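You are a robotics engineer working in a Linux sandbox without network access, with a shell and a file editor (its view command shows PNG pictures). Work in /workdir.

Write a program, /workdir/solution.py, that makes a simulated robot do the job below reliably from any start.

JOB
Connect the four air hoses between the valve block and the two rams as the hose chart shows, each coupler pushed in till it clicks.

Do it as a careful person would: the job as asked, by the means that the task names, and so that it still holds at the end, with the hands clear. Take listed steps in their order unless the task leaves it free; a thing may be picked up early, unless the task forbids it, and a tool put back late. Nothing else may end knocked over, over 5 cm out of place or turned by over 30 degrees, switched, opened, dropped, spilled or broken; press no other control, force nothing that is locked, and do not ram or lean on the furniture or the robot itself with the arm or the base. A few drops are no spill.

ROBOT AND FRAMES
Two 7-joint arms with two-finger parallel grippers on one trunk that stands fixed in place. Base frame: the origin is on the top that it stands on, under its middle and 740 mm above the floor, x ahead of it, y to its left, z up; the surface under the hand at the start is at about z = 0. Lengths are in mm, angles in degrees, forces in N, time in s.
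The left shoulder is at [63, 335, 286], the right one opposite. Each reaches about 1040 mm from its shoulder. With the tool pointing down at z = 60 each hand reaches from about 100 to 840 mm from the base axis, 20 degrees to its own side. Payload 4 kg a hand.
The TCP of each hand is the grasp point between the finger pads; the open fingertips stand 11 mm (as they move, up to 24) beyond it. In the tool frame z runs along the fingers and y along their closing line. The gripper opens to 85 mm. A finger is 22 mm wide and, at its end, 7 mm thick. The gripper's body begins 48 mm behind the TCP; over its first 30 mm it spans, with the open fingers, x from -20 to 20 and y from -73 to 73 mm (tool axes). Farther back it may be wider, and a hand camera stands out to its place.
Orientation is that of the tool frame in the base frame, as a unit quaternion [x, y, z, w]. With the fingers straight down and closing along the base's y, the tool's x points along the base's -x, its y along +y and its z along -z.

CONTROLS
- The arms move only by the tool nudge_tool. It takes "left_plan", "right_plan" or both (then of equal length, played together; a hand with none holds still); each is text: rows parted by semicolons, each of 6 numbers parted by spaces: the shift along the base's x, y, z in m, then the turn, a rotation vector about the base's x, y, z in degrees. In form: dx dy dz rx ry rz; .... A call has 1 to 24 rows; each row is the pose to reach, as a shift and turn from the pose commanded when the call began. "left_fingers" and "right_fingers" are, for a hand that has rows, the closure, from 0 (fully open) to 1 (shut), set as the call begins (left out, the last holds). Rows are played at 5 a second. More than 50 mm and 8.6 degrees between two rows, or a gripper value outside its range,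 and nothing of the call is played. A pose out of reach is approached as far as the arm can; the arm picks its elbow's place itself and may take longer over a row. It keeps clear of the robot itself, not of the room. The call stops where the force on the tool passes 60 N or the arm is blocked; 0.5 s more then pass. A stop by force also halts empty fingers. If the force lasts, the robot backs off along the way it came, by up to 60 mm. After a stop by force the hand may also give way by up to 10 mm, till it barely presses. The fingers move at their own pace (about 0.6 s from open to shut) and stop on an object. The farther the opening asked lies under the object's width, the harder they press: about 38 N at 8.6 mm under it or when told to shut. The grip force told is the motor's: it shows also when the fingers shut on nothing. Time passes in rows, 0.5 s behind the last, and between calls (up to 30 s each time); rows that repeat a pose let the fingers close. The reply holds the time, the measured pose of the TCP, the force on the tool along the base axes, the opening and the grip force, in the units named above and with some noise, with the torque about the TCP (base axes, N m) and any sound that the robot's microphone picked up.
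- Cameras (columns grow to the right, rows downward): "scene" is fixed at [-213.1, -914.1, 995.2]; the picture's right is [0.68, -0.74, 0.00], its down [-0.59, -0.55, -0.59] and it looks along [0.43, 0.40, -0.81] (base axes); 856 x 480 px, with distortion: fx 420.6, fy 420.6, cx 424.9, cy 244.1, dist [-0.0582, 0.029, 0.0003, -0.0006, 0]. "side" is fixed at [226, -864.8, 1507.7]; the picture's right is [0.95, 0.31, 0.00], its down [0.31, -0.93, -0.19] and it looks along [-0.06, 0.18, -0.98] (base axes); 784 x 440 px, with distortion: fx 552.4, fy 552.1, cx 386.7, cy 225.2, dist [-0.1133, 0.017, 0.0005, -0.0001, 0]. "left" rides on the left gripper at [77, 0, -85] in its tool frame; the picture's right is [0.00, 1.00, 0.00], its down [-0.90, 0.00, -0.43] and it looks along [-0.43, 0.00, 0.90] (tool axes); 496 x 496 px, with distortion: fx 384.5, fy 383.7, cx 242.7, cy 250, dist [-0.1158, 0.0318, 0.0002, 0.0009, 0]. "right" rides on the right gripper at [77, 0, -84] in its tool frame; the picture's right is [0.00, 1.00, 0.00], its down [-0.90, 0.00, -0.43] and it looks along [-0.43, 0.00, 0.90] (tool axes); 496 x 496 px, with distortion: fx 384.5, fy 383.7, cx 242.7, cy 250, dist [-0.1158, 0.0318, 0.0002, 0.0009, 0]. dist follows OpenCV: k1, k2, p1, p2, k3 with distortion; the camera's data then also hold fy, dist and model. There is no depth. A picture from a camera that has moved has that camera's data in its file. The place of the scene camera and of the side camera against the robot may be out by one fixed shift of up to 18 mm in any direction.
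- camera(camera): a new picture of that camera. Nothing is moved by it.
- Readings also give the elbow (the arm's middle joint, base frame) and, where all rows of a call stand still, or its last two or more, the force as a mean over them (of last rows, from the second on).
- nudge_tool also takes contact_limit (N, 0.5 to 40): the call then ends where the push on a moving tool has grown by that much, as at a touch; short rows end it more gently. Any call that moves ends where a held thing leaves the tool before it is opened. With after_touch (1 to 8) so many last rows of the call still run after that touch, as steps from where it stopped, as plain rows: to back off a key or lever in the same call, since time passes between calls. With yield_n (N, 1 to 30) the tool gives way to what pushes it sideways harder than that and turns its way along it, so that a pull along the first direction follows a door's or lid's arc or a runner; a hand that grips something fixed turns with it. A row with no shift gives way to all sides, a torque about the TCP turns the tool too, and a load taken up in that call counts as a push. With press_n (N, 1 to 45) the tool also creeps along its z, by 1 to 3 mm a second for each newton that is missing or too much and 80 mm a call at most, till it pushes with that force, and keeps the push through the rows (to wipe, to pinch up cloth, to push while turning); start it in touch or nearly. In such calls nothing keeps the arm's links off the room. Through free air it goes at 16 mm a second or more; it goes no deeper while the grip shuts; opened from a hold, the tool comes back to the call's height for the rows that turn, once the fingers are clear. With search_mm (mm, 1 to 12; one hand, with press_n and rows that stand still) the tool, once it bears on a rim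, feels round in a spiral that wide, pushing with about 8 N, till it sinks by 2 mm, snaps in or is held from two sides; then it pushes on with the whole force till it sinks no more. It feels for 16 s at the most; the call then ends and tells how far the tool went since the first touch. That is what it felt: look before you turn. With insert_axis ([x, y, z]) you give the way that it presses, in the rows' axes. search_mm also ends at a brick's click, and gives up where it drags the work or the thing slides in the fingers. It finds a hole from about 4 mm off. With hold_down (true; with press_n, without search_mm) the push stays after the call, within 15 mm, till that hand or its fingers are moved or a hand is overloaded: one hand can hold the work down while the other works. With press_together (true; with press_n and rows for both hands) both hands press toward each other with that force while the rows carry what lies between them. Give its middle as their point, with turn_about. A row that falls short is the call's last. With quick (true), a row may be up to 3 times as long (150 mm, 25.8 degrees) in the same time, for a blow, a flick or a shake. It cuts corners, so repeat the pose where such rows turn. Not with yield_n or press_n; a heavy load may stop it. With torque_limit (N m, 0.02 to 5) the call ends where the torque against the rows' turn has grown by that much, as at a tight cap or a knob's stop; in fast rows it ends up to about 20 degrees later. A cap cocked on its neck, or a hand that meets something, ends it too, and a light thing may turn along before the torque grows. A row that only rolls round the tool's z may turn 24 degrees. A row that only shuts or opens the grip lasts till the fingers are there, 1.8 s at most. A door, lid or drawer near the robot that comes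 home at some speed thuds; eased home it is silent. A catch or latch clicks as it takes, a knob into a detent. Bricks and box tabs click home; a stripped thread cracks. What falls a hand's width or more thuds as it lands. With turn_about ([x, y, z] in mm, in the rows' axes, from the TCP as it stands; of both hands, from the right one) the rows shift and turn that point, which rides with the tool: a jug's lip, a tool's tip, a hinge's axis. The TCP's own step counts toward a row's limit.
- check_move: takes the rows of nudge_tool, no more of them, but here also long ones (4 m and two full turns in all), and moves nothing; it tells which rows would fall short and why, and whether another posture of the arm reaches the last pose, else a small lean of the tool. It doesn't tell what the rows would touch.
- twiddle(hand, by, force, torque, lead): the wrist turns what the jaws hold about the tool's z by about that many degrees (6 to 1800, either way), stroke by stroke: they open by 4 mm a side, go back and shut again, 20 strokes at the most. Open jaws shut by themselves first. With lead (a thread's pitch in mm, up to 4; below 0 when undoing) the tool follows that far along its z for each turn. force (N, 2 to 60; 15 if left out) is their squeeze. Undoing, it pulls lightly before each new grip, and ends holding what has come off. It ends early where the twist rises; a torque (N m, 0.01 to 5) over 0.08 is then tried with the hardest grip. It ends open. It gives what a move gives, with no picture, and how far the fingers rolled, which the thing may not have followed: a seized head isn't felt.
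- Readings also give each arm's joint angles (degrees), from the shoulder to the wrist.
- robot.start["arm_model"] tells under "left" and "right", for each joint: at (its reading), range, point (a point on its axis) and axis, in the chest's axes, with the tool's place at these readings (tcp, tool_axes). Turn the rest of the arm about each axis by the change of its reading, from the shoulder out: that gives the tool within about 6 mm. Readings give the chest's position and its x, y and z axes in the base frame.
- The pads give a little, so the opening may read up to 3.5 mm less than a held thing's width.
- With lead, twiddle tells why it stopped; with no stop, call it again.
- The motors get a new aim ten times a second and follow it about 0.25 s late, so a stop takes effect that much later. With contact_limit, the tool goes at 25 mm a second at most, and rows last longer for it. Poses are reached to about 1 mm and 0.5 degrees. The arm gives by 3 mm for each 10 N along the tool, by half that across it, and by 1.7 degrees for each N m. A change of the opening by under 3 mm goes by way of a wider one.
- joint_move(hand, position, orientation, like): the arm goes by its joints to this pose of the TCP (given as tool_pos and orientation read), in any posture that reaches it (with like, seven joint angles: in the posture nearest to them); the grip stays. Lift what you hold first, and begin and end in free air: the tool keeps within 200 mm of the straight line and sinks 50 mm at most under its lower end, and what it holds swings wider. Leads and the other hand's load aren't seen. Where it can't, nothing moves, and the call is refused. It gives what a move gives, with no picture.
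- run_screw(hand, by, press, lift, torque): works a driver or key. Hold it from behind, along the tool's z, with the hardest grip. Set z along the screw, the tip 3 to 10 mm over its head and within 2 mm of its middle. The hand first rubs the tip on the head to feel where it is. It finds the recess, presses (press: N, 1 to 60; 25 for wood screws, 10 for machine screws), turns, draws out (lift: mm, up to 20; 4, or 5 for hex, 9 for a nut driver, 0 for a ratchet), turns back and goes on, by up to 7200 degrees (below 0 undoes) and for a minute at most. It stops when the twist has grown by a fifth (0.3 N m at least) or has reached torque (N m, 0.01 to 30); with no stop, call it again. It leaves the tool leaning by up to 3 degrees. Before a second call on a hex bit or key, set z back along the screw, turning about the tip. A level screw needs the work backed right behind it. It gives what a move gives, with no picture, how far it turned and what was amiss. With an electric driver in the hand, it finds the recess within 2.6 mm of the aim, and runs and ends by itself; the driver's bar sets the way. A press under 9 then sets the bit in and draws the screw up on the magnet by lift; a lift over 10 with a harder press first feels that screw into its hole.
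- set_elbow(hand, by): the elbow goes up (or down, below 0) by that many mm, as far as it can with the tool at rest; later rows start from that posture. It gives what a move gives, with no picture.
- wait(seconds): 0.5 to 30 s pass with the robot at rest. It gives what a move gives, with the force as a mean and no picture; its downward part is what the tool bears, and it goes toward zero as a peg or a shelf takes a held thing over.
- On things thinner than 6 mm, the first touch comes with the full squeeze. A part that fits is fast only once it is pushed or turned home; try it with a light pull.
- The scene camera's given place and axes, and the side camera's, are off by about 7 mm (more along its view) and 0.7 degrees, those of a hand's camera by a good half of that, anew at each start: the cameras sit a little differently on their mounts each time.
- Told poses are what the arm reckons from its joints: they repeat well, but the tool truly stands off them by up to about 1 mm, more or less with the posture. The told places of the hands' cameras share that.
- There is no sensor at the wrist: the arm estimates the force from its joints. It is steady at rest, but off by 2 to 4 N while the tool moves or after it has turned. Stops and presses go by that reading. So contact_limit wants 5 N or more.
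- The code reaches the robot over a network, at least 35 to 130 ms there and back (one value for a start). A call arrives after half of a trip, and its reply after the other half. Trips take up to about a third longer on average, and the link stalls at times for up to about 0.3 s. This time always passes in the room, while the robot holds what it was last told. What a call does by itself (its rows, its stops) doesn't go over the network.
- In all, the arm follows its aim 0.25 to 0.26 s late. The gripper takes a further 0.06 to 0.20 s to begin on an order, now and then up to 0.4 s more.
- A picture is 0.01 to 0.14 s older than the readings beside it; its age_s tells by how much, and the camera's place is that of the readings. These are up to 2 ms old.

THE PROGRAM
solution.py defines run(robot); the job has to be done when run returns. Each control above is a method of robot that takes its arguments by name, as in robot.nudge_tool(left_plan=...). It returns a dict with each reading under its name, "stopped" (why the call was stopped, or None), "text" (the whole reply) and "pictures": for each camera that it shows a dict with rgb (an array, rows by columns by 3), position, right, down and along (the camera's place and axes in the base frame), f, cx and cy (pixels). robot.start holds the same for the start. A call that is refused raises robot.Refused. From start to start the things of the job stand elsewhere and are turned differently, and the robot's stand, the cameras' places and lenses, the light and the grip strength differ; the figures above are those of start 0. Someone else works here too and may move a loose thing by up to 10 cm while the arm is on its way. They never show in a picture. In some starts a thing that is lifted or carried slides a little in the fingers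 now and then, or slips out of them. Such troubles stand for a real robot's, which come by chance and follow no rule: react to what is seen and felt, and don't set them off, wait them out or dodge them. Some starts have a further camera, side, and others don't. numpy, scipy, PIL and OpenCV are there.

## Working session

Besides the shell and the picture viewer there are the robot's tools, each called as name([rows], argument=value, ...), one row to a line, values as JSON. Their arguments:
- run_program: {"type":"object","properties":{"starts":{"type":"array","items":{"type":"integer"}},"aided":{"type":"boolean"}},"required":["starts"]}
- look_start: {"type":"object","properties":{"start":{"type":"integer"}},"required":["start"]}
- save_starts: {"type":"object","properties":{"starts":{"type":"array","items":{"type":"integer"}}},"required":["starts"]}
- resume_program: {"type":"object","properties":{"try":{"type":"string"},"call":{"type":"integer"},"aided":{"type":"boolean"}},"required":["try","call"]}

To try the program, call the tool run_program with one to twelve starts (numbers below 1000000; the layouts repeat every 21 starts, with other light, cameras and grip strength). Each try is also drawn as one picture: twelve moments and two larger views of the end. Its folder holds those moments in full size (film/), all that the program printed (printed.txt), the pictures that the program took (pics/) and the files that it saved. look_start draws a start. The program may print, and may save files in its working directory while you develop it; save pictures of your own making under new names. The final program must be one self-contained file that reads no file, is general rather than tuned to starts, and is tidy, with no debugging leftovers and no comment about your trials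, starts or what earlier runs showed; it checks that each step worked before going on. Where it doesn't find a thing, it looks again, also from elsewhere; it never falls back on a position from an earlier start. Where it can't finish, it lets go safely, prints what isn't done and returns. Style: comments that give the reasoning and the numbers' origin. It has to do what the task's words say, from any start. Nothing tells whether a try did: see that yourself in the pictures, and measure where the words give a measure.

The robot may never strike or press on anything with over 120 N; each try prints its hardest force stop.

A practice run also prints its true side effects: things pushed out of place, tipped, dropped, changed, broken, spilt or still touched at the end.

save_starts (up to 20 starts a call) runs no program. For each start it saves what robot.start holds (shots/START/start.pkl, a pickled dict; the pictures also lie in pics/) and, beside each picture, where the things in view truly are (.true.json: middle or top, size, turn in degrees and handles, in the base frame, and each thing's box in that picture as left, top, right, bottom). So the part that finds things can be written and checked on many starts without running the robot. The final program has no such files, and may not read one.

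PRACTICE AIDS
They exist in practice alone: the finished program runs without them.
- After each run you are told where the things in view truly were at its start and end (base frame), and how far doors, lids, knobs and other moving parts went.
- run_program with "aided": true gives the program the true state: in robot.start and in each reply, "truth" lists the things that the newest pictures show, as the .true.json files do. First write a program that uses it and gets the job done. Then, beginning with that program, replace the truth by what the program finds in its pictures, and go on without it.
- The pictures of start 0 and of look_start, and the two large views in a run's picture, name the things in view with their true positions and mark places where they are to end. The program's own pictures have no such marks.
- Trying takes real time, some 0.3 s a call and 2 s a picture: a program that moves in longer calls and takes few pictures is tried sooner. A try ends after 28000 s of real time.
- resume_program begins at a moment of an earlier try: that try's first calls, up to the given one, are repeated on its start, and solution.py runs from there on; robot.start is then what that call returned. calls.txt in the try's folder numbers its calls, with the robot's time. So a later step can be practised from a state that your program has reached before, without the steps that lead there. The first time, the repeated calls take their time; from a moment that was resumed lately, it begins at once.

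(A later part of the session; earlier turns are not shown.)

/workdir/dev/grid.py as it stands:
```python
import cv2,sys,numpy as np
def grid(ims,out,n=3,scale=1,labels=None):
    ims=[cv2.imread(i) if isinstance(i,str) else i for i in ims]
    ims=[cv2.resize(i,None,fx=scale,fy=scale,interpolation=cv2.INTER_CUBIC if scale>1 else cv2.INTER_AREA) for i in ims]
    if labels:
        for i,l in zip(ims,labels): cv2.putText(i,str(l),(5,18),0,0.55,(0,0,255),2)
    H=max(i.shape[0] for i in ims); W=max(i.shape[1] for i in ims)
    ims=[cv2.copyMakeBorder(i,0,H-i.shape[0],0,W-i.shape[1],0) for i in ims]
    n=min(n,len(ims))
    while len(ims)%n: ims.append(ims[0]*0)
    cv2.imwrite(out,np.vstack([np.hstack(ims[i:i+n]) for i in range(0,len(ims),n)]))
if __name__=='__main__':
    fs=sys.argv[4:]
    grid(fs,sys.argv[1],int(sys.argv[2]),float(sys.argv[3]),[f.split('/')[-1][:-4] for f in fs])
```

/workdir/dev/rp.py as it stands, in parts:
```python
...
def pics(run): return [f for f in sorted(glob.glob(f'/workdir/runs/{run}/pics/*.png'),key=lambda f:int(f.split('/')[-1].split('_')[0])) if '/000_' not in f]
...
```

```bash
cd /workdir; for s in 7 10; do echo == $s; grep -v '^  #' runs/014_start$s/log.txt | cut -c1-170 | grep -v '^held\|^pull\|^\[\|^measured' | awk '{k=$1" "$2; if ($NF=="None" && $2!="0") next; print}' ; done
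```

```text
== 7
module 0.8094100750672931 (array([ 317.3, -551. ,    0. ]), 359.40000000000003)
   blue 0 [-150.4  317.3    8. ] 109 cost 26.0 (26.1, None, 0, array([30.,  0.]))
   blue 0 [-35.3 -11.2   8. ] -71 cost 26.0 None
   yellow 0 [ -6.6 468.5   8. ] 83 cost 26.2 (4.6, 5, 0, array([-0.,  0.]))
   green 0 [-127.7  -13.6    8. ] 106 cost 26.7 None
   green 0 [ -14.7 -405.7    8. ] -74 cost 26.7 None
   orange 0 [-224.8   -2.7    8. ] 96 cost 29.9 None
   orange 0 [-188.  -371.6    8. ] -84 cost 29.9 None
taken 0 5 0 [ 0.  0.  0. -0. -0.  0.] way yaws [83. 78. 78. 78. 78. 55. 55. 55. 55. 55.  0.  0.  0.  0.] top 427.0
yellow hose: connected to valve 4
   yellow 0 [-272.9 -308.7    8. ] -116 cost 3.9 (4.4, 7, 0, array([-0.,  0.]))
taken 0 7 0 [ 0.  0.  0. -0. -0.  0.] way yaws [-116. -112. -112. -112.  -45.    0.    0.    0.    0.] top 110.0
yellow hose: connected to nozzle ram B
   blue 0 [-148.7  326.8    8. ] 112 cost 26.1 (25.1, None, 0, array([30.,  0.]))
   blue 0 [-33.9  -1.8   8. ] -73 cost 26.1 None
   green 0 [-127.6  -14.1    8. ] 106 cost 26.6 (13.7, 0, -25, array([-0.,  0.]))
   green 0 [ -14.9 -406.1    8. ] -74 cost 26.6 None
   orange 0 [-188.4 -371.7    8. ] -84 cost 29.9 (6.7, 3, 0, array([-0.,  0.]))
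   orange 0 [-224.8   -2.5    8. ] 96 cost 29.9 (6.6, 3, 0, array([-7.,  0.]))
taken 0 3 0 [-1.   0.  -0.5 -0.  -7.   0. ] way yaws [96. 96. 96. 96. 96. 65. 65. 65. 65. 65.  0.  0.  0.  0.] top 427.0
orange hose: connected to valve 2
   orange 0 [-163.2 -263.2    8. ] -81 cost 3.9 (2.4, 6, 0, array([-0.,  0.]))
taken 0 6 0 [ 0.  0.  0. -0. -0.  0.] way yaws [-81. -80. -80. -80. -32.   0.   0.   0.   0.] top 110.0
orange hose: connected to nozzle ram A
   blue 0 [-148.5  326.8    8. ] 112 cost 26.1 (25.1, None, 0, array([30.,  0.]))
   green 0 [ -14.7 -406.2    8. ] -74 cost 26.5 (12.3, 0, 41, array([-7.,  0.]))
   blue 0 [-34.1  -1.1   8. ] -72 cost 36.8 None
taken 0 0 41 [-1.   0.  -0.5 -0.  -7.   0. ] way yaws [-73. -74. -74. -74. -74.  65.  65.  65.  65.  65.   0.   0.   0.   0.] top 466.0
green hose: connected to dose ram A
   green 0 [-367.1   52.1    8. ] -136 cost 3.5 (29.5, None, 0, array([10. ,  4.9]))
   blue 0 [-149.   326.3    8. ] 112 cost 26.5 None
taken 0 None 0 [ 0.   0.  -2.9  0.9 10.   4.9] way yaws [-136. -138. -138. -138. -125. -113. -113. -113. -113.] top 96.82307780435083
green hose: shifted for a better grip
   green 0 [-208.2  -71.5    8. ] -96 cost 4.3 (3.2, 4, 0, array([-0.,  0.]))
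taken 0 4 0 [ 0.  0.  0. -0. -0.  0.] way yaws [-96. -96. -96. -96. -39.   0.   0.   0.   0.] top 110.0
green hose: connected to valve 3
   blue 0 [-149.   326.8    8. ] 112 cost 26.1 (25.1, None, 0, array([30.,  0.]))
taken 0 None 0 [-0.   0.  -4.6 -0.  30.   0. ] way yaws [112. 112. 112. 112. 101.  89.  89.  89.  89.] top 103.53603743631965
blue hose: shifted for a better grip
   blue 0 [-91.6 451.1   8. ] 92 cost 26.7 (5.9, 1, 9, array([-0.,  0.]))
   blue 0 [-67.3 103.3   8. ] -84 cost 26.7 None
taken 0 1 9 [ 0.  0.  0. -0. -0.  0.] way yaws [92. 92. 92. 92. 92. 55. 55. 55. 55. 55.  0.  0.  0.  0.] top 407.0
blue hose: connected to dose ram B
   blue 0 [-286.5  -52.3    8. ] -119 cost 1.3 (3.7, 2, 0, array([-0.,  0.]))
taken 0 2 0 [ 0.  0.  0. -0. -0.  0.] way yaws [-119. -119. -119. -119.  -48.    0.    0.    0.    0.] top 110.0
blue hose: connected to valve 1
  seat 1 0.87 2.4
  seat 2 0.75 3.0
  seat 0 0.98 4.0
  seat 4 0.0 5.5
  seat 3 0.96 4.0
  seat 6 0.0 5.5
  seat 5 0.0 5.5
  seat 7 0.0 5.5
  seat 2 0.79 -0.75
  seat 0 0.0 5.5
  seat 4 0.91 2.0
  seat 3 1.0 3.0
  seat 6 1.0 -0.5
  seat 5 0.96 3.5
  seat 7 0.0 5.5
  seat 0 0.0 5.5
  seat 3 0.0 5.5
  seat 5 0.94 3.0
  seat 7 0.95 1.5
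  seat 0 0.0 5.5
  seat 3 0.98 2.5
  seat 5 0.95 2.5
  seat 0 0.0 5.5
  seat 0 1.0 1.0
All four hoses are connected.
== 10
module 0.7843151728229216 (array([ 318.5, -500.7,    0. ]), -1.5200000000000002)
   yellow 0 [-51.5 106.5   8. ] -90 cost 25.8 (28.5, None, 0, array([30.3, -7.8]))
   yellow 0 [ 17.6 473.2   8. ] 70 cost 25.8 (5.3, 5, 0, array([-0.,  0.]))
   orange 0 [-103.8 -357.4    8. ] -104 cost 26.3 None
   orange 0 [-19.1   2.6   8. ] 76 cost 26.3 None
   blue 0 [-139.8  109.5    8. ] -109 cost 26.5 None
   blue 0 [-33.1 441.5   8. ] 72 cost 26.5 None
   green 0 [-180.4 -379.     8. ] -83 cost 29.8 None
   green 0 [-230.7   26.6    8. ] 97 cost 29.8 None
taken 0 5 0 [ 0.  0.  0. -0. -0.  0.] way yaws [70. 71. 71. 71. 71. 55. 55. 55. 55. 55.  0.  0.  0.  0.] top 427.0
yellow hose: connected to valve 4
   yellow 0 [-296.5 -289.     8. ] -127 cost 4.6 (4.4, 7, 0, array([-0.,  0.]))
taken 0 7 0 [ 0.  0.  0. -0. -0.  0.] way yaws [-127. -120. -120. -120.  -48.    0.    0.    0.    0.] top 110.0
yellow hose: connected to nozzle ram B
   blue 0 [-139.7  109.7    8. ] -105 cost 26.0 (28.5, None, 0, array([40.,  0.]))
   blue 0 [-32.5 442.9   8. ] 69 cost 26.0 (10.1, 1, 9, array([5., 0.]))
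   orange 0 [-102.9 -358.4    8. ] -104 cost 26.2 (8.5, 3, 0, array([-0.,  0.]))
   orange 0 [-18.2   2.    8. ] 76 cost 26.2 None
   green 0 [-229.5   26.1    8. ] 97 cost 29.8 None
   green 0 [-179.7 -380.     8. ] -83 cost 29.8 None
taken 0 3 0 [ 0.  0.  0. -0. -0.  0.] way yaws [-104. -103. -103. -103. -103.   55.   55.   55.   55.   55.    0.    0.    0.    0.] top 427.0
orange hose: connected to valve 2
   orange 0 [-267.7 -204.     8. ] -113 cost 5.2 (2.7, 6, 0, array([-0.,  0.]))
taken 0 6 0 [ 0.  0.  0. -0. -0.  0.] way yaws [-113. -115. -115. -115.  -46.    0.    0.    0.    0.] top 110.0
orange hose: connected to nozzle ram A
   blue 0 [-139.9  109.8    8. ] -105 cost 26.1 (28.5, None, 0, array([40.,  0.]))
   blue 0 [-32.4 443.1   8. ] 68 cost 26.1 (10.2, 1, 9, array([5., 0.]))
   green 0 [-229.9   26.3    8. ] 97 cost 29.8 None
   green 0 [-180.1 -380.3    8. ] -83 cost 29.8 None
taken 0 1 9 [ 0.  -0.  -0.2  0.   5.   0. ] way yaws [68. 68. 68. 68. 68. 55. 55. 55. 55. 55.  0.  0.  0.  0.] top 407.0
blue hose: connected to dose ram B
   blue 0 [-292.  -51.    8.] -123 cost 1.2 (7.0, 2, 0, array([5., 5.]))
taken 0 2 0 [ 0.   0.  -2.   0.4  5.   5. ] way yaws [-123. -124. -124. -124.  -50.   -0.   -0.   -0.   -0.] top 111.73356802975346
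blue hose: connected to valve 1
   green 0 [-226.9   27.6    8. ] 95 cost 29.9 (28.8, None, 0, array([-30.,   0.]))
   green 0 [-177.2 -378.7    8. ] -82 cost 29.9 (14.3, 0, -17, array([-0.,  0.]))
taken 0 0 -17 [ 0.  0.  0. -0. -0.  0.] way yaws [-82. -82. -82. -82. -82.  75.  75.  75.  75.  75.   0.   0.   0.   0.] top 446.0
green hose: connected to dose ram A
   green 0 [-180.   -74.2    8. ] -83 cost 34.2 (3.5, 4, 0, array([-0.,  0.]))
taken 233 4 0 [ 0.  0.  0. -0. -0.  0.] way yaws [-83. -83. -83. -83. -33.   0.   0.   0.   0.] top 110.0
green hose: another hose lies in the fingers' way
   green 37 [-183.9  -20.7    8. ] -87 cost 50.3 (37.1, None, 0, array([10.,  0.]))
taken 4 None 0 [-0.   0.  -1.1 -0.  10.   0. ] way yaws [ -87.  -87.  -87.  -87. -101. -115. -115. -115. -115.] top 96.82307780435082
green hose: shifted for a better grip
   green 0 [-248.1 -134.5    8. ] -114 cost 3.9 (3.5, 4, 0, array([-0.,  0.]))
taken 2 4 0 [ 0.  0.  0. -0. -0.  0.] way yaws [-114. -112. -112. -112.  -45.    0.    0.    0.    0.] top 110.0
green hose: connected to valve 3
  seat 1 0.87 1.0
  seat 2 0.78 7.0
  seat 0 0.42 12.5
  seat 4 0.0 5.5
  seat 3 0.87 0.0
  seat 6 0.0 5.5
  seat 5 0.0 5.5
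  seat 7 0.0 5.5
  seat 2 0.83 6.0
  seat 0 0.0 5.5
  seat 4 0.94 5.0
  seat 6 0.96 3.5
  seat 5 0.94 5.5
  seat 7 0.0 5.5
  seat 2 0.0 5.5
  seat 0 0.0 5.5
  seat 4 0.95 3.0
  seat 6 1.0 1.5
  seat 5 0.93 3.5
  seat 7 0.93 0.25
  seat 2 0.7 -2.0
  seat 0 0.0 5.5
  seat 4 0.9 1.5
  seat 5 0.95 2.0
  seat 0 0.0 5.5
  seat 0 0.4 9.285714285714286
   green 0 [-69.8 237.8   8. ] 34 cost 2.5 (31.6, None, 0, array([20.,  0.]))
taken 13 None 0 [-0.  -0.  -2.9 -0.  20.   0. ] way yaws [  34.   33.   33.   33.  -46. -125. -125. -125. -125.] top 94.5561578543358
green hose: shifted for a better grip
   green 0 [-279.9 -301.3    8. ] -124 cost 4.8 (9.9, 0, 0, array([5., 0.]))
taken 0 0 0 [ 0.   0.  -0.2  0.   5.   0. ] way yaws [-123. -125. -125. -125.   94.    0.    0.    0.    0.    0.] top 220.23485942885378
green hose: connected to dose ram A
  seat 1 0.87 1.0
  seat 2 0.78 7.5
  seat 0 0.86 1.2
  seat 4 0.0 5.5
  seat 3 0.87 0.0
  seat 6 0.0 5.5
  seat 5 0.0 5.5
  seat 7 0.0 5.5
  seat 2 0.78 6.5
  seat 4 0.88 1.5
  seat 6 1.0 1.0
  seat 5 0.94 3.5
  seat 7 0.0 5.5
  seat 2 0.0 5.5
  seat 5 0.95 4.0
  seat 7 0.92 0.5
  seat 2 0.75 0.0
  seat 5 0.95 2.5
All four hoses are connected.
```

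```bash
cd /workdir; cat dev/rp.py; cat dev/t16.py; cat dev/t17.py; grep -n 'camera\|^taken\|hose:' runs/014_start9/log.txt | awk '/camera/{n++; next} {print n-1, $0}' | cut -c1-100 | head -40
```

```text
import json,glob,cv2,pickle,numpy as np
def pic(f):
    j=json.load(open(f[:-4]+'.json')); j['rgb']=cv2.imread(f)[:,:,::-1].copy(); return j
def pics(run): return [f for f in sorted(glob.glob(f'/workdir/runs/{run}/pics/*.png'),key=lambda f:int(f.split('/')[-1].split('_')[0])) if '/000_' not in f]
def truths(run): return [pickle.load(open(f,'rb')) for f in sorted(glob.glob(f'/workdir/runs/{run}/truth_*.pkl'))]
import sys,time; sys.path.insert(0,'/workdir/dev')
import pickle,numpy as np,sol
from sol import *
np.set_printoptions(precision=0,suppress=True,linewidth=200)
start=pickle.load(open('/workdir/shots/7/start.pkl','rb'))
pairs={'blue':(1,2),'green':(0,4),'orange':(3,6),'yellow':(5,7)}
b=Body(start,'right'); idle=Body(start,'left'); b.rods=POST+idle.as_rods(np.array([36,-6,50,81,4,103,150.])); q=np.array(start['right_joint angles'])
for my in (-550,-500,-450):
    m=Frame(319.5,my,0); b.module=m; P=Planner(b,m,pairs)
    for port in (0,1,2,3,4):
        print(my,port,[[int(r) for r in (0,9,-9,17,-17,25,-25,33,-33,41,-41) if b.can_take(P.approach(port,np.array([0,0,0,0,-p,0.]),r)).all()] for p in (0,7,14)])
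    print([(round(c,1),y) for c,y in P.layings('green',0,{})],[(round(c,1),y) for c,y in P.layings('green',4,{})])
L=Loose('green',np.r_[m.world([-158,-401,8]),-93,0,0])
n=0
for cost,port,roll,held,way in sorted(P.connections(L,(0,4),{}),key=lambda o:o[0]):
    if b.can_take(way).all():
        poses,marks=densify(way); r=b.plan(way,q); n+=1
        if n<8 or r: print(round(cost,1),port,roll,held[4],way[3][2],way[-5][3],''.join('.x'[int(not a)] for a in b.can_take(poses)),r and round(r.cost))
        if n>150 or r: break
# obstruction() on the logged picks, and handles on logged surveys
import sys,re,pickle; sys.path.insert(0,'/workdir/dev')
import rp; from sol import *
np.set_printoptions(precision=0,suppress=True,linewidth=200)
num=lambda s:np.array([float(v) for v in s.split()])
for run in sys.argv[1:]:
    T=open(f'runs/{run}/log.txt').read(); L=T.split('\n'); calls=[int(m) for m in re.findall(r'#(\d+) camera',T)]; P=rp.pics(run)
    g=re.search(r'^\[(.*?)\] (\S+) \[(.*?)\]',T,re.M); err=num(g[3]); J=Job.__new__(Job); J.module=Frame(*num(g[1])[:2],float(g[2])); out=[]
    for i,l in enumerate(L):
        if l.startswith('taken') and L[i-1].startswith('measured'):
            k=calls.index(int(re.search(r'#(\d+)',L[i-2])[1])); pose=num(re.search(r'\[(.*?)\]',L[i-1])[1])
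            V=[J.keep_hoses(View(rp.pic(P[j])).corrected(err)) for j in (k-1,k)]
            col=max(COLOURS,key=lambda c:V[1].sample(V[1].maps[c],pose[None,:3])[0])
            out.append(f"{col[0]}:{l.split()[1]}>{obstruction(V,col,pose)}")
    print(run,' '.join(out))
    if run.endswith('7'):
        V=[J.keep_hoses(View(rp.pic(f)).corrected(err)) for f in P[6:9]]
        for c in COLOURS:
            pts=np.vstack([v.at_height(np.argwhere(v.maps[c]>0.6)[:,::-1],3.5) for v in V])
            print(c,[(J.module.local(p[:3])[:2],round(p[3]),round(l)) for p,l in spot_handles(pts,pts.mean(0))])
10 38:taken 0 5 0 [ 0.  0.  0. -0. -0.  0.] way yaws [72. 73. 73. 73. 73. 55. 55. 55. 55. 55.  0.  0
11 63:yellow hose: connected to valve 4
16 85:taken 269 7 0 [ 0.  0.  0. -0. -0.  0.] way yaws [-88. -89. -89. -89. -36.   0.   0.   0.   0.
16 86:yellow hose: another hose lies in the fingers' way
21 105:taken 7 3 0 [ 0.  0.  0. -0. -0.  0.] way yaws [-83. -83. -83. -83. -83.  55.  55.  55.  55. 
22 127:orange hose: connected to valve 2
27 141:taken 0 6 0 [ 0.  0.  0. -0. -0.  0.] way yaws [-127. -126. -126. -126.  -51.    0.    0.    
28 159:orange hose: connected to nozzle ram A
33 177:taken 55 1 9 [-0.  -0.  -3.4 -0.8  5.1 -9. ] way yaws [109. 108. 108. 108. 108.  65.  65.  65
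33 178:blue hose: another hose lies in the fingers' way
38 196:taken 0 None 0 [ 0.  0.  0. -0. -0.  0.] way yaws [-112. -113. -113. -113. -125. -138. -138. 
38 206:yellow hose: shifted for a better grip
43 224:taken 277 7 0 [ 0.  0.  0. -0. -0.  0.] way yaws [-95. -94. -94. -94. -38.   0.   0.   0.   0
43 225:yellow hose: another hose lies in the fingers' way
48 242:taken 25 0 -17 [ 0.  0.  0. -0. -0.  0.] way yaws [-88. -89. -89. -89. -89.  75.  75.  75.  7
48 243:green hose: another hose lies in the fingers' way
53 262:taken 0 None 0 [ 0.  0.  0. -0. -0.  0.] way yaws [-115. -115. -115. -115. -110. -104. -104. 
53 272:yellow hose: shifted for a better grip
58 287:taken 0 7 0 [ 0.  0.  0. -0. -0.  0.] way yaws [-81. -79. -79. -79. -32.   0.   0.   0.   0.]
59 304:yellow hose: connected to nozzle ram B
64 332:green hose: it is not where it was seen
69 359:taken 0 None 0 [ 0.  0.  0. -0. -0.  0.] way yaws [-93. -94. -94. -94. -85. -75. -75. -75. -7
69 369:green hose: shifted for a better grip
74 385:taken 0 0 -17 [ 0.  0.  0. -0. -0.  0.] way yaws [-77. -79. -79. -79. -79.  75.  75.  75.  75
75 407:green hose: connected to dose ram A
80 421:taken 1 4 0 [ 0.   0.  -0.2 -0.   5.   0. ] way yaws [-76. -75. -75. -75. -30.   0.   0.   0.
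81 438:green hose: connected to valve 3
```

```bash
cd /workdir; python3 - <<'E'
import sys; sys.path.insert(0,'dev'); import rp,os
P=rp.pics('014_start9'); Q=rp.pics('014_start8')
os.system('python3 dev/grid.py view/a.png 4 0.7 '+' '.join([P[15],P[32],P[33],P[48],P[63],P[64],Q[-6],Q[-4]]))
E
```

```text
(no output)
```

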